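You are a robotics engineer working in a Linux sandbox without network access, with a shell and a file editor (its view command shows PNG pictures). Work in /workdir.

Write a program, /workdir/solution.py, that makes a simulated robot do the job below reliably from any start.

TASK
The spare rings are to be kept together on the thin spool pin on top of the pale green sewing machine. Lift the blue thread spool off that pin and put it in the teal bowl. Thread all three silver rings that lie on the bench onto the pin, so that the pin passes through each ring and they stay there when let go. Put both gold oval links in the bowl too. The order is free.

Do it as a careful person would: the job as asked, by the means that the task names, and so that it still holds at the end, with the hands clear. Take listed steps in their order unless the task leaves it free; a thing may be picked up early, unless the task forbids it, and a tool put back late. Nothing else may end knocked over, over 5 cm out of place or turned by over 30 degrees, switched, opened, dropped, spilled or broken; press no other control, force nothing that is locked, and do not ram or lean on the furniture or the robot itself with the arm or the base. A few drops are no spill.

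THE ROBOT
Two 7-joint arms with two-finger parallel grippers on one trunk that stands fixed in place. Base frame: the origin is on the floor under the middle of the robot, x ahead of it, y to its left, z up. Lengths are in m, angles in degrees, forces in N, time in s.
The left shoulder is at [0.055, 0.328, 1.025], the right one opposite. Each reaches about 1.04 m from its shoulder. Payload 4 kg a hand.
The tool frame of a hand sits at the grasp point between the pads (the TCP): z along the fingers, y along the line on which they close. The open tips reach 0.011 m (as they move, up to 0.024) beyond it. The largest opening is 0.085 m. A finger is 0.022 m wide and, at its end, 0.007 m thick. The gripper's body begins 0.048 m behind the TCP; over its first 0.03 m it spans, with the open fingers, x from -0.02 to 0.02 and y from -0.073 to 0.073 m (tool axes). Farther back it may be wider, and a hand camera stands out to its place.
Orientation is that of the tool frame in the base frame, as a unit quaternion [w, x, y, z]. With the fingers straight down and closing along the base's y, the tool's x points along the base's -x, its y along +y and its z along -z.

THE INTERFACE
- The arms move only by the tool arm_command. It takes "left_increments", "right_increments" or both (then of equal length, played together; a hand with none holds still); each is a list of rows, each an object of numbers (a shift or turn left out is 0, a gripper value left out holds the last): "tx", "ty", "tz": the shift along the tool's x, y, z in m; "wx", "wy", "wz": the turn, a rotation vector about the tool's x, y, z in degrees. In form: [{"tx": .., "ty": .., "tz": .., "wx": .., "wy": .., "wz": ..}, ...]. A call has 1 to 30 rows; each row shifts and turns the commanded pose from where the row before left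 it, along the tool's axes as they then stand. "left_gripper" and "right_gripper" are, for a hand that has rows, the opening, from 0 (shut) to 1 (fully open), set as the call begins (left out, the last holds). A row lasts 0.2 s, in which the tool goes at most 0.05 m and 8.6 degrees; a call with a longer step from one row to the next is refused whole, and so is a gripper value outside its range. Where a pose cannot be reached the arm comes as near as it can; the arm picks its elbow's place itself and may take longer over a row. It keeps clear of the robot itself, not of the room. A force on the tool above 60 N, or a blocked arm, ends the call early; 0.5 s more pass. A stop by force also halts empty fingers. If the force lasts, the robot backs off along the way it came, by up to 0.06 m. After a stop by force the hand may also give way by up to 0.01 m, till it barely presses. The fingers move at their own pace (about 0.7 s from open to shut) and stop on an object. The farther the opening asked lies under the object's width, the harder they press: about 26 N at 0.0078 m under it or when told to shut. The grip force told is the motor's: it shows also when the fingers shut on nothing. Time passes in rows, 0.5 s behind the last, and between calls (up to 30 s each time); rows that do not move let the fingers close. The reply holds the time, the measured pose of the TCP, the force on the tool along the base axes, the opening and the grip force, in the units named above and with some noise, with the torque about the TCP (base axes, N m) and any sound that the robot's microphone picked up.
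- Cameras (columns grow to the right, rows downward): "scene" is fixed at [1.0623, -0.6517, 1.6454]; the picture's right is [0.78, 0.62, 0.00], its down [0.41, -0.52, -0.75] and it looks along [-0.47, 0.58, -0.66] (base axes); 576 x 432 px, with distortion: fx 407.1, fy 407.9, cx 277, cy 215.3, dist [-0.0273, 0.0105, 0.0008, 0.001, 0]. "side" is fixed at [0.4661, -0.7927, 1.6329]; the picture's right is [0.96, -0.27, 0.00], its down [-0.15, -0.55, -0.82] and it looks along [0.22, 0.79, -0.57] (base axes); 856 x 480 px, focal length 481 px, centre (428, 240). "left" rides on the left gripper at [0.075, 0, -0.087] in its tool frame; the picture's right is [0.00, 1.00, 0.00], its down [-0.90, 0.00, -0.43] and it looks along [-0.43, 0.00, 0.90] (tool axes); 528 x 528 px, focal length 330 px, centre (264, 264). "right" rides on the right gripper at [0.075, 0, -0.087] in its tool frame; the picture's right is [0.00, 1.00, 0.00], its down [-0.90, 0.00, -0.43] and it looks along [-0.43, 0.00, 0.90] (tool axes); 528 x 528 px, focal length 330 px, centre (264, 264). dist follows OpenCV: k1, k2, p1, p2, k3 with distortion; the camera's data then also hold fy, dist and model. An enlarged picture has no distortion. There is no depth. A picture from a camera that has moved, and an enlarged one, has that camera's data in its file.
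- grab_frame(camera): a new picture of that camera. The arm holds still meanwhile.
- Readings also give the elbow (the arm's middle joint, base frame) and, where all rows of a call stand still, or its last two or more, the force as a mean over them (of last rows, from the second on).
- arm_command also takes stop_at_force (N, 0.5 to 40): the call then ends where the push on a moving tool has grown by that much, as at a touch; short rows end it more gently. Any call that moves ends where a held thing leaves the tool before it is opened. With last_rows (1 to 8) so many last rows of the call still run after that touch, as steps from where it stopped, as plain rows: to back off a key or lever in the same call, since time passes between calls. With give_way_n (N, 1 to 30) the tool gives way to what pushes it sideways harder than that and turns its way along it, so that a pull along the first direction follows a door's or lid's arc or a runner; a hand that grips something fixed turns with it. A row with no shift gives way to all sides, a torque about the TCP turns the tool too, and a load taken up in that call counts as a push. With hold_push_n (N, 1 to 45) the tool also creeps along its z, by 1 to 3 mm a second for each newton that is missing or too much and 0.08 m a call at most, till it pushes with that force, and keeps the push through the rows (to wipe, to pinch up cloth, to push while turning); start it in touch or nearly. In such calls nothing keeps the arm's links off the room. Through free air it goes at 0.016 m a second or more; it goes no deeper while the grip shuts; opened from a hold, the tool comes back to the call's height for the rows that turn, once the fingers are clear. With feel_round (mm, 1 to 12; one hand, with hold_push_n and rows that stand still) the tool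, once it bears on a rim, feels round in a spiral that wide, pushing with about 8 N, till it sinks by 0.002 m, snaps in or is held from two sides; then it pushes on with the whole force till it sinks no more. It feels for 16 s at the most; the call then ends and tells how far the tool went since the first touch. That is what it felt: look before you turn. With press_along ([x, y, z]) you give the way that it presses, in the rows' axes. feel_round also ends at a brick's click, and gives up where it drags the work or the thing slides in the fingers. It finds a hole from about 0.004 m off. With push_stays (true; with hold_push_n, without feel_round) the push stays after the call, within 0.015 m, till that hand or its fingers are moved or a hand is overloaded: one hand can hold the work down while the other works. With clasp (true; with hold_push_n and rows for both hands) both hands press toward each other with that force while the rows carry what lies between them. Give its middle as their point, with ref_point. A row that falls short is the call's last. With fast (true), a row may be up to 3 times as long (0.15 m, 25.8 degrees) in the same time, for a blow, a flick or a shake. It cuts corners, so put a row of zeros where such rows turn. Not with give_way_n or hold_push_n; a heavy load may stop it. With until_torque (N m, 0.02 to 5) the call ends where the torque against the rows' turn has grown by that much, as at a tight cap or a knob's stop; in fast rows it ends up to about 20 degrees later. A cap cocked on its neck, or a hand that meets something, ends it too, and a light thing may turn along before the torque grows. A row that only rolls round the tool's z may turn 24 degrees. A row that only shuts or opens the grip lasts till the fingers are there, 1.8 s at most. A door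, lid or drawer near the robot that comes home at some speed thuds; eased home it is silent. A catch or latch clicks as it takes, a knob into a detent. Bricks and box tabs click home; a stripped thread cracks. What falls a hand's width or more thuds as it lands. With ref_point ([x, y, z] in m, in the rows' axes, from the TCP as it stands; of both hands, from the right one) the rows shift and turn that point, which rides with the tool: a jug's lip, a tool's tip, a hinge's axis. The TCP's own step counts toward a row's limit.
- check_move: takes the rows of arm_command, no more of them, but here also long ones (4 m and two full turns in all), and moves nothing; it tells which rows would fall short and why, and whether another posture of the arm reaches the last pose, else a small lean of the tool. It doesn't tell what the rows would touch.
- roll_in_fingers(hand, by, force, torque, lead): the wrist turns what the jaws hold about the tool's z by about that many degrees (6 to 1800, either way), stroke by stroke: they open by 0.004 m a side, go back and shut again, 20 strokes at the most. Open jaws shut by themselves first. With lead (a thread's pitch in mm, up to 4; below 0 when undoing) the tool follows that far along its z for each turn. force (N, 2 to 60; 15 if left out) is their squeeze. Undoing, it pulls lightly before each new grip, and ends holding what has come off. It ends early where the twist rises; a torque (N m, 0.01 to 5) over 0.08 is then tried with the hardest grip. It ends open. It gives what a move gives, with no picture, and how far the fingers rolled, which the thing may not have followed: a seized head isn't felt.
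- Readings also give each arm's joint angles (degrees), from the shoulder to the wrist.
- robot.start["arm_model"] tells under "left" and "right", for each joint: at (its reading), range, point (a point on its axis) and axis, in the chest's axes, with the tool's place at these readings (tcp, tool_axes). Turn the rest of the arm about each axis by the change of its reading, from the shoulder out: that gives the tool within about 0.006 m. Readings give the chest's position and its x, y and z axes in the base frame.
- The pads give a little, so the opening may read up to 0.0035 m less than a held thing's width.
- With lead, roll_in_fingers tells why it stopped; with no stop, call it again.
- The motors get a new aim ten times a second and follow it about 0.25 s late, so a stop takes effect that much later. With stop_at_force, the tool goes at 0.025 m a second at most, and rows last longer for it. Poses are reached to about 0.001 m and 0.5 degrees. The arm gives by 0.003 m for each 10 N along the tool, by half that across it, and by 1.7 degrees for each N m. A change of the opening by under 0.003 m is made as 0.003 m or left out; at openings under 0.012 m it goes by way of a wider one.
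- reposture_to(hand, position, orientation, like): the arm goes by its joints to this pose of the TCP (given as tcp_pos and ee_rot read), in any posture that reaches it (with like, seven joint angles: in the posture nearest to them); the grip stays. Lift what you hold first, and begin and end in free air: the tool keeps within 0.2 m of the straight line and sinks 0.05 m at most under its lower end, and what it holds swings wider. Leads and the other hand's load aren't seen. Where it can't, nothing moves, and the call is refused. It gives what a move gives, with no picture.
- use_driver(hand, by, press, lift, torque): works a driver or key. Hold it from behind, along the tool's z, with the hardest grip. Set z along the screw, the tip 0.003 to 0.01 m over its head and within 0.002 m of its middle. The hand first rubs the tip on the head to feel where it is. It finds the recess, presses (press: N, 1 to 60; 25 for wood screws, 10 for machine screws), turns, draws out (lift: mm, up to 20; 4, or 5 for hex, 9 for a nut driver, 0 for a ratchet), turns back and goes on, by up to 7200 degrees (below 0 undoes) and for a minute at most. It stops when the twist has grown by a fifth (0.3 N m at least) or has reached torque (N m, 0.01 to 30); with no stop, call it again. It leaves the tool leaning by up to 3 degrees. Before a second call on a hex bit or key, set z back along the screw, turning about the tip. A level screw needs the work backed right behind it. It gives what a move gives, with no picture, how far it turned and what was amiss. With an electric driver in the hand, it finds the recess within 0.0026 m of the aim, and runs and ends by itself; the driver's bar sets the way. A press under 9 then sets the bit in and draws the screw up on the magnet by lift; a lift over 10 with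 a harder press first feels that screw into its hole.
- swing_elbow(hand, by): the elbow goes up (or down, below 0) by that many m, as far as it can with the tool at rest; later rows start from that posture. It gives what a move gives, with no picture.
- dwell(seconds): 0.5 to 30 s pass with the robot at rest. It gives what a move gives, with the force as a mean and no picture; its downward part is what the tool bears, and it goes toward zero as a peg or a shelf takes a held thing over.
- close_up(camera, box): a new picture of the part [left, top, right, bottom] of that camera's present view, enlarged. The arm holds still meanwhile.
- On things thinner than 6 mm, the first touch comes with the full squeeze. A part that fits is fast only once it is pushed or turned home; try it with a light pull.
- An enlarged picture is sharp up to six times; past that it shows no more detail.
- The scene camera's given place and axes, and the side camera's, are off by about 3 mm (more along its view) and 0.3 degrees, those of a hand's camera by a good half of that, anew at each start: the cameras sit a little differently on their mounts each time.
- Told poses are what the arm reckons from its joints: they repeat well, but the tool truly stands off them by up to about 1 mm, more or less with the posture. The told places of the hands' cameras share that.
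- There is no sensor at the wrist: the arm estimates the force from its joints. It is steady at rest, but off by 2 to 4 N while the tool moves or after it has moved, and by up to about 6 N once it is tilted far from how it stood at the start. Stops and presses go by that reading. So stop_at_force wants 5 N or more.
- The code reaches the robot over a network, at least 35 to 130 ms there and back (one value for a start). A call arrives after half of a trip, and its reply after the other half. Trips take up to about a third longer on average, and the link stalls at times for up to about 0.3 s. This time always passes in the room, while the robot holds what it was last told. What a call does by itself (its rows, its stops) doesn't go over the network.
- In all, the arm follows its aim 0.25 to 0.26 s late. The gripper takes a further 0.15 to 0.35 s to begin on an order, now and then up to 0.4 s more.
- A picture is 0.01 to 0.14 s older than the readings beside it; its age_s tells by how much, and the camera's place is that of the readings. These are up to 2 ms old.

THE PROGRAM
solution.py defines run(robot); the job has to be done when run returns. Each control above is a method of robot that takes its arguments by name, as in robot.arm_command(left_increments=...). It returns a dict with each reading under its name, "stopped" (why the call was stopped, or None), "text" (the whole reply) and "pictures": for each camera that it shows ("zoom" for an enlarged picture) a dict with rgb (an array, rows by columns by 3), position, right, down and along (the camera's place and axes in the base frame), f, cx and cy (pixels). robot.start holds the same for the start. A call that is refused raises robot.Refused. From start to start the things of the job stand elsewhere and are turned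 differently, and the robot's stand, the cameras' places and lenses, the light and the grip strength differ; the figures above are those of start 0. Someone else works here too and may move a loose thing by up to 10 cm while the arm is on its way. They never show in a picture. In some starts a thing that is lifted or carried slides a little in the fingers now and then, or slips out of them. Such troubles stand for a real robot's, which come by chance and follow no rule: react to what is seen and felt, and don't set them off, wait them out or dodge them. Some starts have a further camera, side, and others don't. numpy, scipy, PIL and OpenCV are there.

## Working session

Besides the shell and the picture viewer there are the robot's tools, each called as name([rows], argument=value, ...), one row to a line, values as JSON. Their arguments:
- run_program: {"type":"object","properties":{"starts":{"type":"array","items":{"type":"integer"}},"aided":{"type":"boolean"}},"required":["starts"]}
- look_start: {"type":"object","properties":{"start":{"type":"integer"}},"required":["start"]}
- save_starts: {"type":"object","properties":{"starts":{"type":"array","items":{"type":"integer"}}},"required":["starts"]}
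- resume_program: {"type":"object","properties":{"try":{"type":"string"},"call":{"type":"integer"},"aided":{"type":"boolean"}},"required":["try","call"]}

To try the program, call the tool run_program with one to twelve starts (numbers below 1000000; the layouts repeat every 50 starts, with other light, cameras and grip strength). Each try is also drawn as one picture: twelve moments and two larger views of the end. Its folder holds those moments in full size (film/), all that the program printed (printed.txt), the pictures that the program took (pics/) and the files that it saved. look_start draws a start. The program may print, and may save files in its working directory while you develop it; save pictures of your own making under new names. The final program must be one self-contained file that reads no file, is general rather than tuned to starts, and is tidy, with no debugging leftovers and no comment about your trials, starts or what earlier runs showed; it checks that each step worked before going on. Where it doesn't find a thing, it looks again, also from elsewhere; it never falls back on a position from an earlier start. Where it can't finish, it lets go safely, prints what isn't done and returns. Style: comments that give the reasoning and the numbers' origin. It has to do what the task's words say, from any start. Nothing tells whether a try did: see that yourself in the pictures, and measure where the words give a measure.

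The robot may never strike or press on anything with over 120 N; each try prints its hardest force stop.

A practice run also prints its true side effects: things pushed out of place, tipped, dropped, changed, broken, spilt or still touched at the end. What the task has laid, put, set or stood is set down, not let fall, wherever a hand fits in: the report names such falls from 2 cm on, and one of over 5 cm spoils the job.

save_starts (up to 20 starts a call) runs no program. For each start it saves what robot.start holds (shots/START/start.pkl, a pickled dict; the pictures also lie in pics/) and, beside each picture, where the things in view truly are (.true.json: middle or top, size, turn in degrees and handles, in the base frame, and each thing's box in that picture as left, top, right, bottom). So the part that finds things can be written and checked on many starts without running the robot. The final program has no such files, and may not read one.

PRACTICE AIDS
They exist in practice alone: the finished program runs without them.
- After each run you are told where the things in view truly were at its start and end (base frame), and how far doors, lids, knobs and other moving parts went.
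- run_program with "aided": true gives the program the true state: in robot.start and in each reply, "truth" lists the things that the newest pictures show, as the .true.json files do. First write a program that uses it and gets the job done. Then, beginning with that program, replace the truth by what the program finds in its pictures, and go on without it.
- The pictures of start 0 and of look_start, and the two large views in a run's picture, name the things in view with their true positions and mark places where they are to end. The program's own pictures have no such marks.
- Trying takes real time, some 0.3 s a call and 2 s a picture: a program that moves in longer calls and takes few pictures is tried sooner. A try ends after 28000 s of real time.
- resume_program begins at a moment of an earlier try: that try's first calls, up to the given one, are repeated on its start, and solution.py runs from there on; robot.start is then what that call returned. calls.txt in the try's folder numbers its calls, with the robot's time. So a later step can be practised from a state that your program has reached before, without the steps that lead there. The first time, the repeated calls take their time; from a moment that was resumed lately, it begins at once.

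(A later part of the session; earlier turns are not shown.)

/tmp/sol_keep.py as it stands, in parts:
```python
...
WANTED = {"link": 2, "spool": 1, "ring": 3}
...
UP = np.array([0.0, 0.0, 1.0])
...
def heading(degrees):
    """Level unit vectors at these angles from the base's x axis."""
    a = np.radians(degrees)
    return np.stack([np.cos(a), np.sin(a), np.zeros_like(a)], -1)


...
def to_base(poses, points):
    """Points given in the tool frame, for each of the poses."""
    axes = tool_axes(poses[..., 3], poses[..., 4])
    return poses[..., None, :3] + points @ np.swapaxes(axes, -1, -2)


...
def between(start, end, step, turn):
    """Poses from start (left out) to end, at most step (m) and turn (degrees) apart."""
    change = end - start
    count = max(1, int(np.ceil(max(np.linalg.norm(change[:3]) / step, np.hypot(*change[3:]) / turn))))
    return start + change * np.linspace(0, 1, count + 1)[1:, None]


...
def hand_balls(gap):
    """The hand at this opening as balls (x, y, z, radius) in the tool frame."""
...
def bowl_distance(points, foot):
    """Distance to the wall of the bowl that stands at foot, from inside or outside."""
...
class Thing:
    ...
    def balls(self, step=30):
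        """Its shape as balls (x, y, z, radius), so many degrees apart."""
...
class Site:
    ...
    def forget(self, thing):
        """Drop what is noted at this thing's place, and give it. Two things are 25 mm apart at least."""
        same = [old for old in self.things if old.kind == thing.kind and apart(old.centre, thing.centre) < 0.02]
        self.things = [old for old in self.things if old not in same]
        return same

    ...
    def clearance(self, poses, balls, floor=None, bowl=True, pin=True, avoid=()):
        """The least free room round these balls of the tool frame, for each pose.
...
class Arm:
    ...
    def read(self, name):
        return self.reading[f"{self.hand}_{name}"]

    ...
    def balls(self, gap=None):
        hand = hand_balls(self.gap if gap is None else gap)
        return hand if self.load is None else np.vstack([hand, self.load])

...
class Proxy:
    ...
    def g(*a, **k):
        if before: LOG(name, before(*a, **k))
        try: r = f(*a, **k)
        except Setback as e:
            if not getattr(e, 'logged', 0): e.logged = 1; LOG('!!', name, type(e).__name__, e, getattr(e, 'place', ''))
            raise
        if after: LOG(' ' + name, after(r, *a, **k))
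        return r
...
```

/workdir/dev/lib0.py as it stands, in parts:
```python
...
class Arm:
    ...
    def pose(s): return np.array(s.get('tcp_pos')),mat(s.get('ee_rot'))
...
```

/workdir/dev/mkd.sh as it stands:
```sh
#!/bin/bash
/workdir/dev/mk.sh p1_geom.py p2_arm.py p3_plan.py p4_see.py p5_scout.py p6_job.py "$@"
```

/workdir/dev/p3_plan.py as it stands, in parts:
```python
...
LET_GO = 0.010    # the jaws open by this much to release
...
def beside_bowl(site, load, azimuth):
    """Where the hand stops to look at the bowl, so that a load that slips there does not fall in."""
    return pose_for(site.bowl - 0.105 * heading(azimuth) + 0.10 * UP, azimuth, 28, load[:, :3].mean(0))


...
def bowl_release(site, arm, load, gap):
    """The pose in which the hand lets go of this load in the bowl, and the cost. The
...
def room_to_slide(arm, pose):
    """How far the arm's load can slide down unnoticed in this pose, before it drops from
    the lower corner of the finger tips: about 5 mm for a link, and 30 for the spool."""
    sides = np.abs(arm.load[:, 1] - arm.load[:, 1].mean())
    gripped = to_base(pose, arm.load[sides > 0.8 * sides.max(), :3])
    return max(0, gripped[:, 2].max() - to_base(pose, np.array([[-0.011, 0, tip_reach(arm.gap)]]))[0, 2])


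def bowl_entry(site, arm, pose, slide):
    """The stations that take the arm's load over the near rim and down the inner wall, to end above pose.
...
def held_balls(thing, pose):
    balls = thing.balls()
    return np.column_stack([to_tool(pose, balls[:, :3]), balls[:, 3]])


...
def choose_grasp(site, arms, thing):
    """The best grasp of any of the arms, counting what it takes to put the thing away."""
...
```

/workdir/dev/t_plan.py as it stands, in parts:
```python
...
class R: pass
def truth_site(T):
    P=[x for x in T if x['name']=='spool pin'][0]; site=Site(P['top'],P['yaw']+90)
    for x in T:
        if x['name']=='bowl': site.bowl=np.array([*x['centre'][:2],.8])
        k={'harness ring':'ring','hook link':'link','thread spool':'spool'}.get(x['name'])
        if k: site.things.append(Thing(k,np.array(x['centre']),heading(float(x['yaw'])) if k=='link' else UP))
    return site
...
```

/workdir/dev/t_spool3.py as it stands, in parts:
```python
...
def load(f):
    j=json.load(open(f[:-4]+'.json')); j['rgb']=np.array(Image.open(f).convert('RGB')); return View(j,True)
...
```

```bash
cd /workdir/dev; cat p4_see.py p5_scout.py
```

```text
# ---------------------------------------------------------------------------
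# Seeing. Each thing has a known shape and rests on a known surface, so it is found
# by trying places for it and scoring, up to 1, how well the picture agrees.
#
# Colours are logarithms, so that shade leaves them alone and a colour cast only
# shifts them: brightness, blue over yellow, and green over red. Measured:
#           wood    ring    link    machine   bowl's rim   thread
#   blue   -0.54   -0.11   -0.84     0.00       0.13        0.55
#   green  -0.21   -0.03   -0.26     0.12       0.28        0.30
# ---------------------------------------------------------------------------
LIGHT, BLUE, GREEN = range(3)
# Half axes of a loop, and how far beside it the background is read.
LOOPS = {"ring": (RING_R, RING_R, 0.007), "link": (LINK_A, LINK_B, 0.0055), "bowl": (BOWL_R, BOWL_R, 0.009),
         "bore": (0.007, 0.007, 0.005), "rosette": (0.040, 0.040, 0.030)}
SEEN = 0.5    # the least score that is worth a closer look
SURE = 0.66   # grain, shadows and the rosettes' ribbons stay under this


class View:
    """A picture with its camera."""

    def __init__(self, picture, on_hand=False):
        self.on_hand = on_hand
        self.origin = np.array(picture["position"], float)
        self.axes = np.column_stack([picture[name] for name in ("right", "down", "along")])
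        self.focal = np.array([picture["f"], picture.get("fy", picture["f"])])
        self.middle = np.array([picture["cx"], picture["cy"]]) - 0.5
        self.radial = picture.get("dist", (0, 0))[:2]   # the other terms stay under a pixel
        logs = np.log(cv2.GaussianBlur(np.asarray(picture["rgb"], np.float32), (0, 0), 0.6) + 10)
        self.colour = np.dstack([logs.mean(2), logs[..., 2] - logs[..., :2].mean(2), logs[..., 1] - logs[..., 0]])

    def carried(self, start, end):
        """Where a hand's camera would look if the hand went from the pose start to end."""
        view = copy.copy(self)
        view.origin = to_base(end, to_tool(start, self.origin[None]))[0]
        view.axes = tool_axes(*end[3:]) @ tool_axes(*start[3:]).T @ self.axes
        return view

    def pixels(self, points):
        local = (points - self.origin) @ self.axes
        flat = local[..., :2] / np.maximum(local[..., 2:], 0.01)
        square = np.minimum((flat ** 2).sum(-1, keepdims=True), 2)
        return flat * (1 + self.radial[0] * square + self.radial[1] * square ** 2) * self.focal + self.middle

    def shows(self, points, margin=0):
        pixels = self.pixels(points)
        # A hand's own fingers fill its picture from 5 degrees under the middle on, but for a strip between them.
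        across, down = np.moveaxis((pixels + [0, margin] - self.middle) / self.focal, -1, 0)
        fingers = (down > 0.09) & ((np.abs(across) > 0.1) | (down > 0.45)) & self.on_hand
        return ((pixels > margin) & (pixels + margin < self.colour.shape[1::-1])).all(-1) & ~fingers

    def point_at(self, pixel, height):
        ray = self.axes @ [*((pixel - self.middle) / self.focal), 1]
        return self.origin + ray * (height - self.origin[2]) / min(ray[2], -0.01)

    def sample(self, points):
        """The colours at a table of points, channel by channel."""
        pixels = self.pixels(points).astype(np.float32)
        colours = cv2.remap(self.colour, pixels, None, cv2.INTER_LINEAR, borderMode=cv2.BORDER_REPLICATE)
        return np.ascontiguousarray(np.moveaxis(colours, -1, 0))


def level_grid(middle, half, pitch):
    """A table of points round middle, out to half along x and y."""
    x, y = (np.arange(-count, count + 1) * pitch for count in np.ceil(np.broadcast_to(half, 2) / pitch))
    return middle + np.stack(np.broadcast_arrays(x[:, None], y, 0), -1)


def peak_weights(scores, depth=0.02):
    """Weights for a mean over the top of a peak, which is steadier than its very best place."""
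    weights = np.maximum(scores - scores.max() + depth, 0)
    return weights / weights.sum()


def eased(contrast, half):
    """From 0 towards 1 as a contrast grows; 0.5 at half."""
    contrast = np.maximum(contrast, 0)
    return contrast / (contrast + half)


def loop_evidence(kind, inner, wire, outer):
    """How far a spot looks like a piece of the loop, from its colour and those on its two sides.
    Each contrast is measured by about half of what a blurred camera leaves of it."""
    if kind == "link":   # gold is yellower than anything that it can lie on
        return eased(np.minimum(inner[BLUE], outer[BLUE]) - wire[BLUE], 0.08)
    if kind == "bore":   # a standing spool's evenly wooden top, round the dark hole of 7 mm
        hole = wire[LIGHT] - inner[LIGHT] - 2 * np.abs(wire - outer).sum(0)
        return eased(hole, 0.2) * (outer[BLUE] < -0.25)
    if kind == "rosette":   # red or blue pleats round a white button
        return np.float32(((wire[BLUE] > 0.3) | (wire[GREEN] < -0.42)) & (np.hypot(*inner[BLUE:]) < 0.3))
    if kind == "bowl":   # teal against the white inside; the outer wall is teal too
        teal = np.minimum(wire[GREEN] - inner[GREEN], wire[GREEN] - outer[GREEN] + 0.15)
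        return eased(teal, 0.06) * (inner[BLUE] > -0.3) * (inner[LIGHT] > 4.3)
    # A ring differs from what lies on both sides of it, and that is one and the same surface.
    ridge = np.tensordot(np.float32([0.15, 1, 4]), (wire - inner) * (wire - outer), 1)
    step = np.hypot(*(inner - outer)[BLUE:])
    tint = np.hypot(*wire[BLUE:]) - np.maximum(np.hypot(*outer[BLUE:]), 0.2)   # and it is greyer than that
    return eased(np.sqrt(np.maximum(ridge, 0)) - 0.5 * step - np.maximum(tint, 0), 0.1)


def loop_scores(view, kind, middle, half, pitch, yaws):
    """The places round middle, and for each yaw the score of a level loop at each of them."""
    a, b, aside = LOOPS[kind]
    places = level_grid(middle, half, pitch)
    patch = view.sample(level_grid(middle, np.add(half, a + aside + 2 * pitch), pitch))
    if kind == "bowl":   # its rim is 3 mm wide and as much out of round
        patch[GREEN] = ndimage.maximum_filter(patch[GREEN], round(0.0045 / pitch))
    margin = (np.array(patch.shape[1:]) - places.shape[:2]) // 2

    def beside(offset):
        x, y = margin + np.round([offset.real / pitch, offset.imag / pitch]).astype(int)
        return patch[:, x:x + places.shape[0], y:y + places.shape[1]]

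    turn = np.radians(np.arange(0, 360, 18))
    wire, normal = a * np.cos(turn) + 1j * b * np.sin(turn), np.exp(1j * np.arctan2(a * np.sin(turn), b * np.cos(turn)))
    return places, np.array([
        sum(loop_evidence(kind, *(beside((point + side * aside * out) * spin) for side in (-1, 0, 1)))
            for point, out in zip(wire, normal)) / len(turn) for spin in np.exp(1j * np.radians(yaws))])


def find_loops(view, kind, middle, half, allowed=lambda points: True, least=SEEN):
    """Rings, links or bowls' rims at the height of middle and within half of it, the best first."""
    yaws = np.arange(0.0, 180, 15) if kind == "link" else np.zeros(1)
    places, scores = loop_scores(view, kind, middle, half, 0.0015, yaws)
    peaks = (scores == ndimage.maximum_filter(scores, (5, 13, 13), mode=("wrap", "nearest", "nearest")))
    peaks = np.argwhere(peaks & (scores > 0.8 * least) & view.shows(places))
    found = []
    for turn, x, y in sorted(peaks, key=lambda peak: -scores[tuple(peak)]):
        rough = Thing(kind, places[x, y], heading(yaws[turn]) if kind == "link" else UP)
        if not allowed(rough.centre) or any(rough.unlike(thing) < 0.012 for thing in found):
            continue
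        fine_yaws = yaws[turn] + (np.arange(-12, 13, 3) if kind == "link" else np.zeros(1))
        near, fine = loop_scores(view, kind, places[x, y], 0.005, 0.0005, fine_yaws)
        weights = peak_weights(fine)
        axis = heading(weights.sum((1, 2)) @ fine_yaws) if kind == "link" else UP
        if fine.max() > least:
            found.append(Thing(kind, np.tensordot(weights.sum(0), near, 2), axis, fine.max()))
    return sorted(found, key=lambda thing: -thing.score)


def spool_scores(view, centres, axis):
    """Scores for a spool with this axis: blue all over the near side of its thread, which is 29 mm
    thick and 35 mm long, but not just beside that, nor on its flanges. What is only a little
    blue, as the bowl's rim that may hide a part of it, hardly counts against either."""
    sight = view.origin - centres
    side = np.cross(axis, sight)
    side /= np.linalg.norm(side, axis=-1, keepdims=True)
    front, end = np.cross(side, axis), np.sign(sight @ axis)[:, None] * axis

    def bluer(than, radius, angles, lengths):
        angle, length = grid(np.radians(angles), lengths)
        spots = np.column_stack([radius * np.cos(angle), radius * np.sin(angle), length])
        blue = view.sample(centres[:, None] + spots @ np.stack([front, side, end], 1))[BLUE]
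        return np.tanh((blue - than) / 0.15).mean(1)

    # The near flange stands out by 1.5 mm and hides a strip of the thread.
    strip = min(0.0015 * np.median(np.abs(sight @ axis) / (sight * front).sum(-1)), 0.006)
    thread = bluer(0.1, 0.0145, (-62, -35, 0, 35, 62), (-0.0155, -0.008, 0, 0.007, 0.016 - strip))
    beside = bluer(0.3, 0.0165, (-90, 90), (-0.014, -0.007, 0, 0.007, 0.014))
    flanges = bluer(0.3, SPOOL_R, (-62, -35, 0, 35, 62), (-0.020, 0.020))
    terms = np.array([thread, -beside, -flanges])   # a blue ribbon or the ink pad meets two of the three
    return (3 * terms.min(0) + terms.mean(0)) / 4


def find_spools(view, foot, half, allowed, least):
    """The best place for the spool, standing or lying on the surface on which foot is.
    From straight above, a standing one shows its bore and no blue."""
    bores = find_loops(view, "bore", foot + SPOOL_H * UP, half, allowed, SURE)
    found = [Thing("spool", bore.centre - SPOOL_H / 2 * UP, UP, bore.score) for bore in bores]
    for axis in [UP, *heading(np.arange(0.0, 180, 10))]:
        spool = Thing("spool", foot, axis, 0)
        places = level_grid(foot + spool.half_height * UP, half, 0.003)
        places = places[ndimage.maximum_filter(view.sample(places)[BLUE], 9) > 0.25]
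        places = places[view.shows(places) & allowed(places)][:30000]
        if len(places):
            near = level_grid(places[spool_scores(view, places, axis).argmax()], 0.005, 0.0005).reshape(-1, 3)
            scores = spool_scores(view, near, axis)
            spool.centre, spool.score = peak_weights(scores) @ near, scores.max()
            found.append(spool)
    return sorted((spool for spool in found if spool.score > least), key=lambda spool: -spool.score)[:1]


def find(view, kind, foot, half, allowed=lambda points: True, least=SEEN):
    """Things of a kind that rest at the height of foot, within half of it."""
    if kind == "spool":
        return find_spools(view, foot, half, allowed, least)
    return find_loops(view, kind, foot + Thing(kind, foot, UP).half_height * UP, half, allowed, least)


def greenness(view):
    """For each pixel, from -1 for wood to 1 for the machine. The yellowest quarter of a picture is
    wood, which tells the camera's cast. What is dark is the cabinet or a finger, and counts for nothing."""
    light, blue, green = np.moveaxis(view.colour, -1, 0)
    wood = np.median(green[blue <= np.percentile(blue, 25)])
    return np.clip((green - wood - 0.16) / 0.12, -1, 1.0 * (light > np.clip(np.median(light) - 0.4, 4.3, 4.6)))


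def likely_sites(views):
    """A few rough sites within reach, with the machine's front to the robot, at
    which the views show green in the middle of its parts and wood round its bed."""
    distance, azimuth, turn = grid(np.arange(0.5, 1.3, 0.03), np.arange(-110, 111, 2), np.arange(-75, 76, 15))
    pins, yaws = distance[:, None] * heading(azimuth), azimuth + turn
    inside = [box.reshape(3, 2).mean(1) + [0, share * np.ptp(box[2:4]), 0]
              for box in MACHINE for share in (-0.35, 0, 0.35)]
    around = [(u, v, BENCH_Z) for u in (-0.14, 0, 0.14) for v in (-0.15, 0, 0.2, 0.35) if u or not 0 <= v < 0.3]
    scores = np.zeros(len(pins))
    for view in views:
        green = cv2.blur(greenness(view), (5, 5))
        for sign, probes in ((1, inside), (-1, around)):
            for u, v, z in probes:
                pixels = view.pixels(pins + u * heading(yaws) + v * heading(yaws + 90) + z * UP)
                scores += sign * ndimage.map_coordinates(green, pixels.T[::-1], order=0) / len(probes)
    for _ in range(5):
        best = np.argmax(scores)
        yield Site(pins[best], yaws[best])
        scores[(apart(pins, pins[best]) < 0.1) & (np.abs(yaws - yaws[best]) < 25)] = -np.inf


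def find_machine(views, guess=None):
    """The site at which the machine's outline is pale green within and not green
    round about, and its score. A guess is refined; without one, it is sought."""
    corners = np.array([list(itertools.product(*box.reshape(3, 2))) for box in MACHINE])
    wider = corners + 0.04 * np.sign(corners - corners.mean(1, keepdims=True)) * [1, 1, 0.5]
    greens, middle = [greenness(view) for view in views], MACHINE[0, 2:4].mean()

    def site_at(place):   # place holds the bed's middle and the yaw, which hardly affect each other
        return Site(place[:2] - middle * heading(place[2] + 90)[:2], place[2])

    def score(site):
        if abs(wrap(site.yaw - bearing(site.pin))) > 80:   # from afar it looks much the same when turned round
            return -1
        sums, areas = np.zeros(2), np.full(2, 1000.0)   # a mere sliver is to score low
        for view, green in zip(views, greens):
            zones = np.zeros(green.shape, np.uint8)
            for zone, boxes in enumerate((wider, corners), 1):
                for box in view.pixels(site.base(boxes)):
                    cv2.fillConvexPoly(zones, cv2.convexHull((16 * box).astype(np.int32)), zone, shift=4)
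            for zone in (0, 1):
                values = green[zones == zone + 1]
                sums[zone], areas[zone] = sums[zone] + values.sum(), areas[zone] + len(values)
        return np.diff(sums / areas)[0] / 2

    def refined(site):
        place = np.array([*site.base([0, middle, 0])[:2], site.yaw])
        for size in (1, 0.3):
            simplex = place + size * np.vstack([np.zeros(3), np.diag([0.02, 0.02, 6])])
            place = optimize.minimize(lambda place: -score(site_at(place)), place, method="Nelder-Mead", options={
                "initial_simplex": simplex, "maxfev": 80}).x
        return site_at(place)

    site = max(map(refined, [guess] if guess else likely_sites(views)), key=score)
    return site, score(site)


# ---------------------------------------------------------------------------
# Looking about
# ---------------------------------------------------------------------------
class Scout:
    """Takes the hands' cameras where they are needed, and notes in the site what they show."""

    def __init__(self, robot, arms):
        self.robot, self.arms, self.site = robot, arms, None
        self.mounts = {arm: (View(robot.start["pictures"][arm.hand], on_hand=True), arm.aim) for arm in arms}

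    def picture(self, arm):
        return View(self.robot.grab_frame(camera=arm.hand)["pictures"][arm.hand], on_hand=True)

    def overviews(self):
        """New pictures of the fixed cameras."""
        return [View(self.robot.grab_frame(camera=name)["pictures"][name])
                for name in self.robot.start["pictures"] if name not in ("left", "right")]

    def find_site(self):
        """Find the machine roughly with the fixed cameras, then from close by, and the things before it."""
        views = [View(picture) for name, picture in self.robot.start["pictures"].items()
                 if name not in ("left", "right")]
        site, score = find_machine(views)
        for arm in self.arms:
            arm.move(shifted(arm.aim, (arm.parking - arm.aim)[2] * UP))
            arm.take_posture()
        if score < 0.55:   # other green furniture scores up to 0.5, so look again, also from the hands
            views = self.overviews()
            for arm, azimuth in itertools.product(self.arms, (-25, 25)):
                arm.move(pose_for(arm.shoulder + 0.55 * heading(azimuth) + 0.22 * UP, azimuth, 42))
                views.append(self.picture(arm))
                arm.move(arm.parking)
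            site, score = find_machine(views)
        if score < 0.4:
            raise Setback("the sewing machine is not to be seen")
        self.site = site
        close = list(self.tour(self.before_machine(), 0.25, 3))
        site, score = find_machine(close, site)
        if score < 0.6:
            site, score = find_machine(views + close)
        if score < 0.5:
            raise Setback("what looked like the sewing machine is not one from close by")
        self.site = site
        for view in close:
            self.take_in(view)
        site.note(Thing("spool", site.pin + (TOP_Z + SPOOL_H / 2) * UP, UP))   # as the task says; seen before the grasp
        if site.bowl is None and not self.seek_bowl():
            raise Setback("the bowl is not to be seen")

    def before_machine(self):
        """Over the middle of the open bench between the robot and the machine."""
        return self.site.base([-0.18, 0, PIN_TOP_Z])

    def clearness(self, view, points, margin=30):
        """From 0 to 1, how well the view shows a thing at each point, with so many pixels round it.
        At 0.4 m a link's wire is three pixels wide; at 0.75 m, or at a low angle, it blurs away."""
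        sight = view.origin - points
        distance = np.linalg.norm(sight, axis=-1)
        plain = (sight[:, 2] > 0.5 * distance) & view.shows(points, margin) & ~self.site.hides(view.origin, points)
        return np.clip((0.75 - distance) / 0.35, 0, 1) * plain

    def outlooks(self, arm):
        """Easy poses in the open from which the arm's camera can look at the bench."""
        site = self.site
        u, v, z, turn, tilt = grid(np.arange(-0.45, 0, 0.1), np.arange(-0.55, 0.5, 0.1), (0.98, 1.08, 1.18),
                                   (-40, 0, 40), (15, 30, 45))
        points = site.base(np.column_stack([u, v, z]))
        poses = pose_for(points, arm.facing(points) + turn, tilt)
        poses = poses[(arm.strain(poses) < 0.5) & ((site.inside_bench(points) > 0.08) | (arm.load is None))]
        return poses[site.clearance(poses, arm.balls(FULL_GAP)) > 0.05]

    def tour(self, place, spread, count, depth=1.0, margin=30):
        """Up to count pictures, each from where it shows most of what is still unseen round
        place and down to depth under it. A hand that holds something is the one that looks."""
        spots = self.site.spots()
        under = (spots[:, 2] < place[2] + 0.01) & (spots[:, 2] > place[2] - depth)
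        interest = under / (1 + (apart(spots, place) / spread) ** 2) ** 2
        arms = [arm for arm in self.arms if arm.load is not None] or self.arms
        outlooks = [(arm, pose) for arm in arms for pose in self.outlooks(arm)]
        shown = np.array([self.clearness(self.mounts[arm][0].carried(self.mounts[arm][1], pose), spots, margin)
                          for arm, pose in outlooks])
        for _ in range(count if outlooks else 0):
            ways = np.array([np.linalg.norm((pose - arm.aim)[:3]) for arm, pose in outlooks])
            best = np.argmax(shown @ interest / (1 + 0.3 * ways))
            arm, pose = outlooks[best]
            try:
                arm.travel(self.site, pose, gap=FULL_GAP if arm.load is None else None)
            except Stuck:
                pass
            else:
                interest *= 1 - 0.9 * shown[best]
                yield self.picture(arm)
            shown[best] = 0

    def rims(self, view, middle, half, least):
        """Where the foot of the bowl is, if the view shows its rim within half of middle."""
        rims = find_loops(view, "bowl", middle, half, lambda point: self.site.floor_under(point) == BENCH_Z, least)
        return [rim.centre - BOWL_H * UP for rim in rims[:1]]

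    def see_bowl(self, view):
        """Note where a hand's view shows the bowl. Says whether it does."""
        middle = view.point_at(view.middle * [1, 0.75], BENCH_Z + BOWL_H)
        feet = self.rims(view, middle, min(0.45, 1.3 * np.linalg.norm(middle - view.origin)), 0.55)
        if feet:
            self.site.bowl = feet[0]
        return bool(feet)

    def seek_bowl(self):
        """Look for the bowl where it was last, or where a fixed camera shows something
        like it, and then all over the bench. Says whether it was found."""
        site = self.site
        hints = [site.bowl] if site.bowl is not None else [
            foot for view in self.overviews() for foot in self.rims(view, site.base([0, 0, BENCH_Z + BOWL_H]), 0.6, 0.3)]
        rounds = [(hint + BOWL_H * UP, 0.04, 2) for hint in hints] + [(self.before_machine(), 0.6, 16)]
        return any(self.see_bowl(view) for round_ in rounds for view in self.tour(*round_, margin=90))

    def take_in(self, view, floors=(BENCH_Z,), kinds=("ring", "link")):
        """Note the bowl, and the things of these kinds that lie loose on these surfaces."""
        site = self.site
        self.see_bowl(view)
        spots = site.spots()
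        spots = spots[self.clearness(view, spots) > 0]

        def loose(points, kind, floor):
            free = (site.floor_under(points) == floor) & ~site.hides(view.origin, points)
            free &= box_distance(site.local(points), FITTINGS) > 0
            sight = view.origin - points
            for level in range(site.done["ring"] + 1) if kind == "ring" and floor == TOP_Z else ():
                # Seen at a slant, a ring high on the stack seems to lie beside the pin.
                free &= apart(points + sight / sight[..., 2:] * 2 * RING_WIRE * level, site.pin) > 0.016
            for other in site.things:   # a rosette has a ring in its middle and is blue round that
                if other.kind == "rosette" != kind:
                    free &= apart(points, other.centre) > (0.05 if kind == "spool" else 0.03)
            return free

        for floor in floors:
            shown = spots[np.abs(spots[:, 2] - floor) < 0.01, :2]
            if len(shown):
                foot, half = np.append((shown.min(0) + shown.max(0)) / 2, floor), np.ptp(shown, axis=0) / 2 + 0.05
                for kind in ("rosette", *kinds) if floor == BENCH_Z else kinds:
                    least = 0.7 if kind == "spool" else SEEN   # a piece of the blue rosette gets up to 0.62
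                    for thing in find(view, kind, foot, half, lambda points: loose(points, kind, floor), least)[::-1]:
                        site.note(thing)

    def in_bowl(self, arm, kind):
        """The things of a kind that the hand's camera shows in the bowl. The spool rests on the
        links, often at a slant, and then agrees less well; but nothing else in there is blue."""
        view = self.picture(arm)
        foot, least = (BOWL_FLOOR + 0.003, 0.25) if kind == "spool" else (BOWL_FLOOR, SEEN)
        return find(view, kind, self.site.bowl + foot * UP, 0.025, least=least) if self.see_bowl(view) else []

    def sight(self, arm, thing):
        """The thing as the hand's camera shows it now, or None. It takes the place of what was noted."""
        site, view = self.site, self.picture(arm)
        self.take_in(view)
        site.forget(thing)
        found = find(view, thing.kind, thing.centre - thing.half_height * UP, 0.025)
        seen = min(found, key=thing.unlike, default=None)
        if seen:
            seen.score = max(seen.score, thing.score)
            site.note(seen)
            if seen.kind == "spool" and site.on_pin(seen):   # its bore tells best where the pin is
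                site.pin = seen.centre * [1, 1, 0]
        return seen
```

```bash
cd /workdir/dev; cat p6_job.py; cat t_entry.py; cat x_log.py; cat x_inj.py; cat mk.sh
```

```text
# ---------------------------------------------------------------------------
# The job
# ---------------------------------------------------------------------------
class Job:
    def __init__(self, robot):
        self.arms = left, right = Arm(robot, "left"), Arm(robot, "right")
        left.partner, right.partner = right, left
        self.scout = Scout(robot, self.arms)
        self.pin_cleared = False

    @property
    def site(self):
        return self.scout.site

    def work(self):
        self.scout.find_site()
        for _ in range(2):   # the second round takes up what the first left, or the inspection found
            for kind in WANTED:
                if kind != "ring" or (self.pin_cleared and not any(map(self.site.on_pin, self.site.things))):
                    self.clear_away(kind)
            self.inspect()
            if self.site.done == WANTED:
                return

    def clear_away(self, kind):
        """Put away the things of one kind, as far as they can be found and held."""
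        site, loss, sought = self.site, None, False
        for _ in range(8 + 4 * WANTED[kind]):
            try:
                self.free_hands()
                if self.unaccounted(kind) and not sought:
                    self.search(kind, loss)
                loss, sought = None, True
                things = [thing for thing in site.things if thing.kind == kind and len(site.tried(thing)) < 6]
                if site.done[kind] == WANTED[kind] or not things:
                    return
                self.put_away(min(things, key=lambda thing: (thing.score < SURE, len(site.tried(thing)), -thing.score)))
            except Setback as setback:
                print(f"{kind}: {setback}")
                loss, sought = setback if isinstance(setback, Lost) else loss, False

    def unaccounted(self, kind):
        """Whether some thing of this kind is neither in its place nor clearly seen elsewhere."""
        seen = sum(thing.kind == kind and thing.score >= SURE for thing in self.site.things)
        return self.site.done[kind] + seen < WANTED[kind]

    def search(self, kind, loss):
        """Look for a missing thing, outwards from the place where it was lost, if there is one.
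        In the bowl or on the pin it hides among its like, so these come after their surroundings."""
        scout, site = self.scout, self.site

        def found_on(tour):
            for view in tour:
                scout.take_in(view, FLOORS, {"ring", "link", kind})
                if not self.unaccounted(kind):
                    return True

        if loss is None:
            found_on(scout.tour(scout.before_machine(), 0.4, 14))
        elif kind == "ring" and loss.silent and loss.place[2] > TOP_Z and apart(loss.place, site.pin) < 0.04:
            if not found_on(scout.tour(loss.place, 0.05, 2, depth=0.1)):
                site.done[kind] += 1   # it stayed up there and does not lie beside the pin, so it is round it
        else:
            tour = scout.tour(loss.place, 0.1, 10)
            if not found_on(itertools.islice(tour, 2)) and not self.fell_in_bowl(kind, loss.place):
                found_on(tour)

    def fell_in_bowl(self, kind, place):
        """Whether a link or the spool that was lost at this place shows in the bowl. If so, it stays there."""
        site, tips = self.site, np.array([[0, 0, 0.03, 0.004]])
        if kind == "ring" or apart(place, site.bowl) > BOWL_R + 0.05 or place[2] < BENCH_Z + 0.005:
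            return False
        arm, pose, _ = min(((arm, *bowl_release(site, arm, tips, 0.04)) for arm in self.arms), key=lambda way: way[2])
        arm.travel(site, backed(pose, 0.085), gap=0.04)
        for thing in self.scout.in_bowl(arm, kind):
            if all(thing.unlike(old) > 0.005 for old in site.in_bowl if old.kind == kind):
                print(f"{kind}: it is in the bowl, but may have fallen in instead of being set down")
                site.in_bowl.append(thing)
                site.done[kind] += 1
                return True
        return False

    def put_away(self, thing):
        site = self.site
        grasp = choose_grasp(site, self.arms, thing)
        if thing.kind != "spool" and (grasp is None or grasp.cost > 4.5):
            grasp = choose_drag(site, self.arms, thing) or grasp
        if grasp is None:
            site.tries += 3 * [(thing.centre, 0.0)]   # it gets one more chance when the others are out of the way
            raise Setback("no hand can get at it")
        thing = self.close_in(thing, grasp)
        if grasp.draw is not None:
            self.drag(thing, grasp)
            return
        self.lift(thing, grasp)
        if thing.kind == "ring":
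            self.onto_pin(grasp.arm, thing, grasp.pose)
        else:
            self.into_bowl(grasp.arm, thing)
        site.done[thing.kind] += 1

    def close_in(self, thing, grasp):
        """Bring the fingers down to the thing. It is looked at twice on the way, as someone
        may move it; gives it as last seen."""
        arm = grasp.arm
        arm.travel(self.site, look_pose(grasp.pose), gap=max(grasp.opening, 0.03))   # shut fingers would hide it
        thing = self.correct(thing, grasp)
        if grasp.opening < 0.03:
            arm.set_gap(grasp.opening)
        # The second look is from as near as the fingers can still move sideways.
        share = 0.45 if thing.kind == "spool" else 0.15
        arm.way_out = [look_pose(grasp.pose)]
        arm.move(grasp.pose + share * (look_pose(grasp.pose) - grasp.pose), step=0.02)
        arm.sync()
        if grasp.draw is None:
            thing = self.correct(thing, grasp)
        self.site.tries.append((thing.centre, grasp.pose[3]))
        # The tips must bear on the surface even if the hand is 2 mm off. The arm gives by 0.4 mm for each newton.
        arm.feel(shifted(grasp.pose, -0.0035 * UP), force=12)
        return thing

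    def correct(self, thing, grasp):
        """Fit the grasp to what the camera shows now, and give the thing as seen."""
        site, seen = self.site, self.scout.sight(grasp.arm, thing)
        if seen is None:
            site.tries.append((thing.centre, grasp.pose[3]))
            raise Lost("it is not where it was seen", thing.centre)
        turn = 0 if seen.upright else wrap(bearing(seen.axis) - bearing(thing.axis), 180)
        if apart(seen.centre, thing.centre) > 0.01 or abs(turn) > 15 or seen.upright != thing.upright:
            raise Setback("it lies otherwise than was thought")
        grasp.pose += (grasp_pose(seen, grasp.pose[3] + turn, grasp.pose[4], grasp.width)
                       - grasp_pose(thing, *grasp.pose[3:], grasp.width))
        if not site.on_pin(seen) and approach_room(site, seen, grasp.pose, grasp.opening) < -0.001:
            raise Setback("something is in the hand's way")
        return seen

    def drag(self, thing, drag):
        site, arm = self.site, drag.arm
        site.forget(thing)
        arm.feel(shifted(drag.pose, drag.draw - 0.001 * UP), force=15)
        thing.centre = thing.centre + (arm.aim - drag.pose)[:3] * [1, 1, 0]
        arm.way_out = [shifted(arm.aim, 0.012 * UP), look_pose(arm.aim)]
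        arm.back_out()
        arm.set_gap(0.04)
        if not self.scout.sight(arm, thing):
            raise Lost("it did not follow the fingers", thing.centre)

    def lift(self, thing, grasp):
        site, arm, pose = self.site, grasp.arm, grasp.pose
        gap = arm.set_gap(grasp.width - SQUEEZE)
        site.forget(thing)
        # The pads give 3.5 mm at most. But a ring that reads over 1 mm too narrow is
        # probably caught off its middle, from where it would spring out on the way.
        give = 0.0012 if thing.kind == "ring" and len(site.tried(thing)) < 3 else 0.004
        if not -give < gap - grasp.width < 0.004:
            arm.set_gap(grasp.opening)
            raise Lost(f"the jaws shut to {gap * 1000:.0f} mm and do not have it", thing.centre)
        arm.load = held_balls(thing, pose)
        if site.on_pin(thing):
            arm.sync()   # the pin has drawn the hand to its line
            arm.way_out = [shifted(arm.aim, SPOOL_LIFT * UP)]
            arm.move(*arm.way_out, step=0.008)
            self.pin_cleared = True
        else:
            arm.move(shifted(pose, 0.03 * UP), step=0.015)
        arm.way_out = []

    def lower(self, arm, thing, pose):
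        """Let the thing down the last bit by feel. Gives how far short of pose the hand was stopped."""
        try:
            return arm.feel(pose)
        except Lost as loss:   # from this low it comes to no harm; the camera will show where it went
            print(f"{thing.kind}: {loss} just over its place")
            return 0

    def reach_bowl(self, arm):
        """Carry the load to the bowl and see that this is still there. Gives the pose to let go in."""
        site = self.site
        for _ in range(4):
            bowl = site.bowl
            pose, cost = bowl_release(site, arm, arm.load, arm.gap + LET_GO)
            if not np.isfinite(cost):
                raise Setback("the hand does not get into the bowl")
            arm.travel(site, beside_bowl(site, arm.load, pose[3]))
            if self.scout.see_bowl(self.scout.picture(arm)):
                if apart(site.bowl, bowl) < 0.012:
                    return shifted(pose, site.bowl - bowl)
            elif not self.scout.seek_bowl():
                break
        raise Setback("the bowl is not where it was seen")

    def into_bowl(self, arm, thing):
        site, pose = self.site, self.reach_bowl(arm)
        slide = room_to_slide(arm, pose)
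        arm.way_out = [backed(pose, 0.085)]
        arm.move(*bowl_entry(site, arm, pose, slide), step=0.02)
        if self.lower(arm, thing, pose) > 0.016 + slide:   # more than the links would account for
            raise Setback("the hand meets something before it is down in the bowl")
        arm.set_gap(thing.width + LET_GO)
        arm.back_out()
        inside = self.scout.in_bowl(arm, thing.kind)
        if not inside or apart(pose[:3], site.bowl) > 0.04:
            raise Lost("it does not show in the bowl", pose[:3])
        site.in_bowl.append(inside[0])

    def onto_pin(self, arm, ring, pose):
        site = self.site
        over, down, _ = threading_poses(site, arm, ring, pose)
        # The last stretch is level, with the ring's far side 7 mm over the pin's tip.
        before, near = (shifted(over, 0.004 * UP - back * heading(over[3])) for back in (0.045, 0.013))
        arm.travel(site, before, near, over)
        arm.way_out = [over, before]
        if self.lower(arm, ring, shifted(down, -0.001 * UP)) > (over - down)[2] - 0.015:
            raise Setback("it does not pass over the pin")
        arm.set_gap(ring.width + 0.014)
        clear = shifted(arm.aim, 0.006 * UP)
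        arm.way_out = [clear, shifted(backed(clear, 0.06), 0.03 * UP)]
        arm.back_out()
        # A stack is dark inside, so its top ring scores less than a lone one; nothing else up there gets over 0.35.
        if not any(map(site.on_pin, find(self.scout.picture(arm), "ring", site.stack_top(), 0.02, least=0.4))):
            raise Lost("it does not show round the pin", site.stack_top())

    def free_hands(self):
        """Back out of any tight place, lay down what is still held, and unwind the joints."""
        for arm in self.arms:
            arm.back_out()
            if arm.load is not None:
                pose = resting_pose(self.site, arm)
                try:
                    arm.travel(self.site, shifted(pose, 0.03 * UP))
                except Stuck:   # then straight down, on whatever is there
                    pose = shifted(arm.aim, (pose - arm.aim)[2] * UP)
                arm.feel(shifted(pose, -0.002 * UP))
                place, arm.way_out = arm.load_place(), [look_pose(arm.aim)]
                arm.set_gap(arm.gap + LET_GO)
                raise Lost("it had to be laid down on the way", place)
            if arm.wound():
                arm.park(self.site)

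    def inspect(self):
        """Look over the bench and the machine afresh: what lies loose there is not in its place."""
        scout, site = self.scout, self.site
        self.settle(self.free_hands)
        site.things, site.tries = [thing for thing in site.things if thing.kind in ("rosette", "spool")], []
        for view in scout.tour(scout.before_machine(), 0.25, 3):
            scout.take_in(view, FLOORS)
        for kind in WANTED:
            loose = sum(thing.kind == kind and thing.score >= SURE for thing in site.things)
            site.done[kind] = max(0, min(site.done[kind], WANTED[kind] - loose))
        if not scout.seek_bowl():
            site.done.update(link=0, spool=0)

    def settle(self, step):
        """Do a step that has to be got through, also if it takes a few attempts."""
        for _ in range(4):
            try:
                return step()
            except Setback as setback:
                print(setback)

    def leave(self):
        """Take the hands clear, and say how far the job got."""
        if self.site is not None:
            self.settle(self.free_hands)
            for arm in self.arms:
                self.settle(lambda: arm.park(self.site))
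        done = dict.fromkeys(WANTED, 0) if self.site is None else self.site.done
        undone = [f"{WANTED[kind] - done[kind]} {kind}(s) not {'on the pin' if kind == 'ring' else 'in the bowl'}"
                  for kind in WANTED if done[kind] < WANTED[kind]]
        print("Not done: " + "; ".join(undone) if undone else "Done: spool and links in the bowl, rings on the pin.")


def run(robot):
    job = Job(robot)
    try:
        job.work()
    except Setback as setback:
        print(setback)
    job.leave()
import sys,json,pickle,time
exec(open('/workdir/dev/t_plan.py').read().split("if __name__")[0])
for s in map(int,sys.argv[1:]):
    r=R(); r.start=pickle.load(open(f'/workdir/shots/{s}/start.pkl','rb'))
    site=truth_site(json.load(open(f'/workdir/shots/{s}/pics/000_scene.true.json'))['things'])
    arms=[Arm(r,'left'),Arm(r,'right')]
    print('start',s)
    for t in sorted(site.things,key=lambda t:list(WANTED).index(t.kind)):
        t0=time.time(); g=choose_grasp(site,arms,t); t1=time.time()-t0
        site.forget(t)
        if g is None: print('  NONE',t.kind); continue
        a=g.arm; a.load=held_balls(t,g.pose); a.gap=g.width
        if t.kind=='ring':
            over,down,c=threading_poses(site,a,t,g.pose); B=to_base(over,a.load[:,:3])
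            print('  ring %.1fs grasp tilt %.0f pin tilt %.0f lowest %.3f cost %.1f'%(t1,g.pose[4],over[4],B[:,2].min()-.003,g.cost))
        else:
            p,c=bowl_release(site,a,a.load,g.width+LET_GO); E=bowl_entry(site,a,p)
            w=[beside_bowl(site,a.load,p[3]),*E]
            P=np.vstack([between(x,y,0.001,1) for x,y in zip(w,w[1:])])
            room=lambda b:(bowl_distance(to_base(P,b[:,:3]),site.bowl)-b[:,3]).min()
            L=to_base(E,a.load[:,:3]); low=(L[...,2]-a.load[:,3]).min(1); ah=(L.mean(1)-site.bowl)@heading(p[3])
            print('  %s %.1fs grasp %.0f bowl tilt %.0f room load %.1f hand %.1f other %.0f'%(t.kind,t1,g.pose[4],p[4],1000*room(a.load),1000*room(hand_balls(a.gap)),1000*site.clearance(P,a.balls(),bowl=False).min()),' '.join('%d:%d'%(1000*x,1000*(y-.8)) for x,y in zip(ah,low)))
        a.load=None


# ---- development only: log to a file
import json, traceback, time as _time
np.set_printoptions(precision=4, suppress=True, linewidth=190)
_L = open('log.txt', 'w')
_S = dict(truth=None, n=0, t=0, pics=[])
def LOG(*a): print('[%5.1f #%d]' % (_S['t'], _S['n']), *a, file=_L, flush=True)
class Proxy:
    def __init__(s, r): s.r, s.start, s.Refused = r, r.start, r.Refused
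    def __getattr__(s, name):
        def call(**k):
            out = getattr(s.r, name)(**k); _S['n'] += 1; _S['t'] = out.get('time', _S['t'])
            if name == 'grab_frame':
                _S['truth'] = out.get('truth')
                p = out['pictures'][k['camera']]
                _S['pics'].append(dict(tag=traceback.extract_stack()[-3].name, camera=k['camera'], zoom=False, position=list(map(float, p['position'])), truth=out.get('truth') or [], aim=None, gap=None))
                json.dump(_S['pics'], open('shots.json', 'w'), default=str)
            if out.get('stopped'): LOG('   stopped:', out['stopped'][:90])
            if 'thud' in out.get('text', ''): LOG('   THUD')
            return out
        return call
_NAMES = {'ring': 'harness ring', 'link': 'hook link', 'spool': 'thread spool'}
def _err(t):
    T = [np.array(x['centre']) for x in (_S['truth'] or []) if x['name'] == _NAMES.get(t.kind) and 'centre' in x]
    return '' if not T else 'err %s' % (min((t.centre - c for c in T), key=np.linalg.norm) * 1000).round(1)
def _th(t): return 'None' if not t else '%s %s %s %.2f' % (t.kind, t.centre.round(3), 'up' if t.upright else 'yaw %.0f' % bearing(t.axis), t.score)
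def _st(arm): return '%s %s gap %.4f F %s q %s' % (arm.hand, arm.measured().round(3), arm.read('finger_gap'), arm.read('ft_force'), np.round(arm.read('joint angles')).astype(int))
def _wrap(owner, name, after=None, before=None):
    f = owner[name] if isinstance(owner, dict) else getattr(owner, name)
    def g(*a, **k):
        if before: LOG(name, before(*a, **k))
        try: r = f(*a, **k)
        except Setback as e:
            if not getattr(e, 'logged', 0): e.logged = 1; LOG('!!', name, type(e).__name__, e, getattr(e, 'place', ''))
            raise
        if after: LOG(' ' + name, after(r, *a, **k))
        return r
    owner.__setitem__(name, g) if isinstance(owner, dict) else setattr(owner, name, g)
_G = globals()
_gr = lambda g, *a: 'None' if g is None else '%s %s open %.3f cost %.1f %s' % (g.arm.hand, g.pose.round(3), g.opening, g.cost, '' if g.draw is None else g.draw.round(3))
_wrap(_G, 'find_machine', lambda r, *a: (r[0] and (r[0].pin, round(r[0].yaw, 1)), round(r[1], 2)))
_wrap(_G, 'choose_grasp', _gr); _wrap(_G, 'choose_drag', _gr)
_wrap(Scout, 'picture', lambda r, s, arm: _st(arm))
_wrap(Scout, 'see_bowl', lambda r, s, v: (r, s.site.bowl))
_wrap(Scout, 'take_in', lambda r, s, *a: ' | '.join(_th(t) for t in s.site.things if t.kind != 'rosette'))
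_wrap(Scout, 'sight', lambda r, *a: _th(r) + ' ' + (_err(r) if r else ''))
_wrap(Scout, 'in_bowl', lambda r, *a: ' | '.join(_th(t) + ' ' + _err(t) for t in r))
_wrap(Arm, 'feel', lambda r, arm, *a, **k: '%.4f %s' % (r, _st(arm)))
_wrap(Arm, 'set_gap', lambda r, arm, g: '%.4f -> %.4f' % (g, r))
_wrap(Arm, 'take_posture', lambda r, arm: _st(arm), lambda arm: _st(arm))
_wrap(Arm, 'route', lambda r, arm, site, *a: [list(site.local(p[:3]).round(2).tolist()) for p in r])
_wrap(Arm, 'move')
_wrap(Job, 'put_away', lambda r, j, t: j.site.done, lambda j, t: _th(t))
_wrap(Job, 'search', lambda r, j, *a: j.site.done, lambda j, k, l: (k, l and (l.place, l.silent)))
_wrap(Job, 'inspect', lambda r, j: j.site.done, lambda j: '')
_wrap(Job, 'fell_in_bowl', lambda r, j, *a: r)
for _n in ('correct', 'lift', 'free_hands', 'reach_bowl', 'into_bowl', 'onto_pin', 'drag'): _wrap(Job, _n)
_run = run
def run(robot):
    _run(Proxy(robot))

# ---- development only: open the fingers at chosen places, to practise the recovery
_J = {}
_put = Job.put_away
def _put2(job, thing):
    _J['job'], _J['kind'] = job, thing.kind
    return _put(job, thing)
Job.put_away = _put2
_play = Arm.play
def _play2(arm, poses, **o):
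    if arm.load is not None:
        site = _J['job'].site
        for rule in PLAN:
            kind, index, test = rule
            if kind != _J['kind'] or site.done[kind] != index: continue
            fine = np.vstack([between(a, b, 0.003, 5) for a, b in zip([arm.aim, *poses], poses)])
            for p in fine:
                c = to_base(p, arm.load[:, :3]).mean(0)
                if test(site.local(c), apart(c, site.bowl)):
                    PLAN.remove(rule)
                    i = int(np.argmin(np.linalg.norm((np.array(poses) - p)[:, :3], axis=1)))
                    head = [*poses[:max(i - 1, 0)]]
                    _play(arm, head + list(between(head[-1] if head else arm.aim, p, 0.03, 6)))
                    place, asked = arm.load_place(), arm.asked
                    arm.load = None
                    _play(arm, [arm.aim], **arm.gripper(arm.gap + 0.012)); heard = arm.reading['text']
                    _play(arm, [arm.aim] * 3, **arm.gripper(asked)); heard += arm.reading['text']
                    LOG('INJECT', kind, index, site.local(place), 'thud' in heard)
                    raise Lost('injected drop', place, silent='thud' not in heard)
    return _play(arm, poses, **o)
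Arm.play = _play2
INBOWL = lambda l, r: r < 0.025
TOP = lambda d: lambda l, r: l[2] > 1.1 and np.hypot(*l[:2]) < d
HIGH = lambda z: lambda l, r: l[2] > z
DOWN = lambda z: lambda l, r: l[2] < z
#!/bin/bash
cd /workdir/dev; cat "$@" > ../solution.py; python3 -m py_compile ../solution.py
```

```bash
cd /workdir/dev; cat t_plan.py | head -40; cat > t_entry.py <<'EOF'
import sys,json,pickle,time
exec(open('/workdir/dev/t_plan.py').read().split("if __name__")[0])
for s in map(int,sys.argv[1:]):
    r=R(); r.start=pickle.load(open(f'/workdir/shots/{s}/start.pkl','rb'))
    site=truth_site(json.load(open(f'/workdir/shots/{s}/pics/000_scene.true.json'))['things'])
    arms=[Arm(r,'left'),Arm(r,'right')]
    print('start',s)
    for t in sorted(site.things,key=lambda t:list(WANTED).index(t.kind)):
        if t.kind=='ring': continue
        t0=time.time(); g=choose_grasp(site,arms,t); t1=time.time()-t0
        site.forget(t)
        if g is None: print('  NONE',t.kind); continue
        a=g.arm; a.load=held_balls(t,g.pose); a.gap=g.width
        p,c=bowl_release(site,a,a.load,g.width+LET_GO); sl=room_to_slide(a,p); E=bowl_entry(site,a,p,sl)
        w=[beside_bowl(site,a.load,p[3]),*E]
        P=np.vstack([between(x,y,0.001,1) for x,y in zip(w,w[1:])])
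        room=lambda b,dz=0:(bowl_distance(to_base(P,b[:,:3])-dz*UP,site.bowl)-b[:,3]).min()
        L=to_base(np.array(w),a.load[:,:3]); low=(L[...,2]-a.load[:,3]).min(1); ah=(L.mean(1)-site.bowl)@heading(p[3])
        print('  %s grasp %.0f bowl tilt %.0f slide %.0f room load %.1f half %.1f slid %.1f hand %.1f other %.0f'%(t.kind,g.pose[4],p[4],1000*sl,1000*room(a.load),1000*room(a.load,sl/2),1000*room(a.load,sl),1000*room(hand_balls(a.gap)),1000*site.clearance(P,a.balls(),bowl=False).min()),' '.join('%d:%d'%(1000*x,1000*(y-.8)) for x,y in zip(ah,low)), 'end %d'%(1000*((to_base(p,a.load[:,:3])[:,2]-a.load[:,3]).min()-.8)))
        a.load=None
EOF
./mkd.sh; python3 t_entry.py 0 7029 22 36
```

```text
import sys,json,pickle,time
exec(open('/workdir/dev/p1_geom.py').read()+open('/workdir/dev/p2_arm.py').read()+open('/workdir/dev/p3_plan.py').read())
np.set_printoptions(precision=3,suppress=True,linewidth=160)
class R: pass
def truth_site(T):
    P=[x for x in T if x['name']=='spool pin'][0]; site=Site(P['top'],P['yaw']+90)
    for x in T:
        if x['name']=='bowl': site.bowl=np.array([*x['centre'][:2],.8])
        k={'harness ring':'ring','hook link':'link','thread spool':'spool'}.get(x['name'])
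        if k: site.things.append(Thing(k,np.array(x['centre']),heading(float(x['yaw'])) if k=='link' else UP))
    return site
if __name__=='__main__':
  for s in map(int,sys.argv[1:]):
    r=R(); r.start=pickle.load(open(f'/workdir/shots/{s}/start.pkl','rb'))
    site=truth_site(json.load(open(f'/workdir/shots/{s}/pics/000_scene.true.json'))['things'])
    arms=[Arm(r,'left'),Arm(r,'right')]
    for t in sorted(site.things,key=lambda t:t.kind):
        t0=time.time(); g=choose_grasp(site,arms,t)
        if g is None: print(s,t.kind,t.centre,'NONE'); continue
        if t.kind=='ring': o=threading_poses(site,g.arm,to_tool(g.pose,t.centre),to_tool(g.pose,g.pose[:3]+UP)); o='pin tilt %.0f cost %.1f'%(o[0][4],o[2])
        else: L=held_balls(t,g.pose); o=bowl_release(site,g.arm,L,g.width+LET_GO); o='bowl tilt %.0f h %.3f cost %.1f'%(o[0][4],to_base(o[0],L[:,:3]).mean(0)[2]-.807,o[1])
        sk=wrap(g.pose[3]-bearing(t.axis),180) if t.kind=='link' else 0
        print(s,t.kind,site.local(t.centre)[:2],g.arm.hand,'rel az %.0f tilt %.0f skew %.0f'%(g.pose[3]-g.arm.facing(t.centre),g.pose[4],sk),'open %.3f cost %.1f'%(g.opening,g.cost),o,'%.1fs'%(time.time()-t0),flush=True)
start 0
  link grasp 40 bowl tilt 15 slide 7 room load 7.2 half 5.2 slid 3.2 hand 13.5 other 24 -105:93 -94:73 -83:73 -71:73 -59:67 -47:61 -35:55 -23:37 -11:23 0:23 end 4
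  link grasp 32 bowl tilt 15 slide 5 room load 6.6 half 5.0 slid 3.4 hand 11.6 other 23 -104:96 -95:72 -83:72 -71:70 -59:66 -47:62 -35:60 -23:44 -11:22 0:22 end 5
  spool grasp 58 bowl tilt 10 slide 28 room load 15.7 half 10.1 slid 4.9 hand 24.7 other 45 -104:73 -95:96 -83:96 -72:96 -61:96 -50:96 -39:88 -28:76 -17:48 -5:44 end 4
start 7029
  link grasp 44 bowl tilt 25 slide 6 room load 6.7 half 5.5 slid 4.2 hand 13.1 other 27 -105:91 -95:74 -82:74 -69:70 -57:66 -44:62 -31:58 -19:30 -6:26 5:26 end 8
  link grasp 44 bowl tilt 25 slide 6 room load 6.7 half 5.5 slid 4.2 hand 13.1 other 27 -105:91 -94:74 -82:74 -69:70 -57:66 -44:62 -31:58 -19:30 -6:26 5:26 end 8
  spool grasp 54 bowl tilt 20 slide 30 room load 17.3 half 10.0 slid 3.7 hand 26.7 other 48 -104:73 -94:98 -82:98 -69:98 -57:98 -44:92 -31:84 -19:56 -6:48 5:48 end 5
start 22
  link grasp 36 bowl tilt 10 slide 7 room load 9.0 half 7.6 slid 5.2 hand 13.7 other 23 -105:94 -94:73 -83:73 -72:73 -61:69 -50:63 -39:57 -28:49 -17:23 -5:23 end 4
  link grasp 40 bowl tilt 15 slide 6 room load 6.8 half 5.0 slid 3.2 hand 12.9 other 23 -105:93 -94:73 -83:73 -71:73 -59:67 -47:61 -35:55 -23:37 -11:23 0:23 end 4
  spool grasp 26 bowl tilt 5 slide 31 room load 17.1 half 11.7 slid 5.7 hand 25.3 other 47 -104:77 -95:98 -83:98 -72:98 -61:98 -50:94 -39:90 -28:82 -17:52 -5:46 end 4
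start 36
  link grasp 40 bowl tilt 15 slide 7 room load 7.2 half 5.2 slid 3.2 hand 13.5 other 24 -105:93 -95:73 -83:73 -71:73 -59:67 -47:61 -35:55 -23:37 -11:23 0:23 end 4
  link grasp 44 bowl tilt 25 slide 6 room load 6.7 half 5.5 slid 4.2 hand 13.1 other 27 -105:91 -95:74 -82:74 -69:70 -57:66 -44:62 -31:58 -19:30 -6:26 5:26 end 8
  spool grasp 64 bowl tilt 0 slide 27 room load 15.9 half 11.2 slid 4.9 hand 23.6 other 43 -105:73 -95:93 -83:93 -72:93 -61:93 -50:93 -39:91 -28:77 -17:49 -5:43 end 4
```

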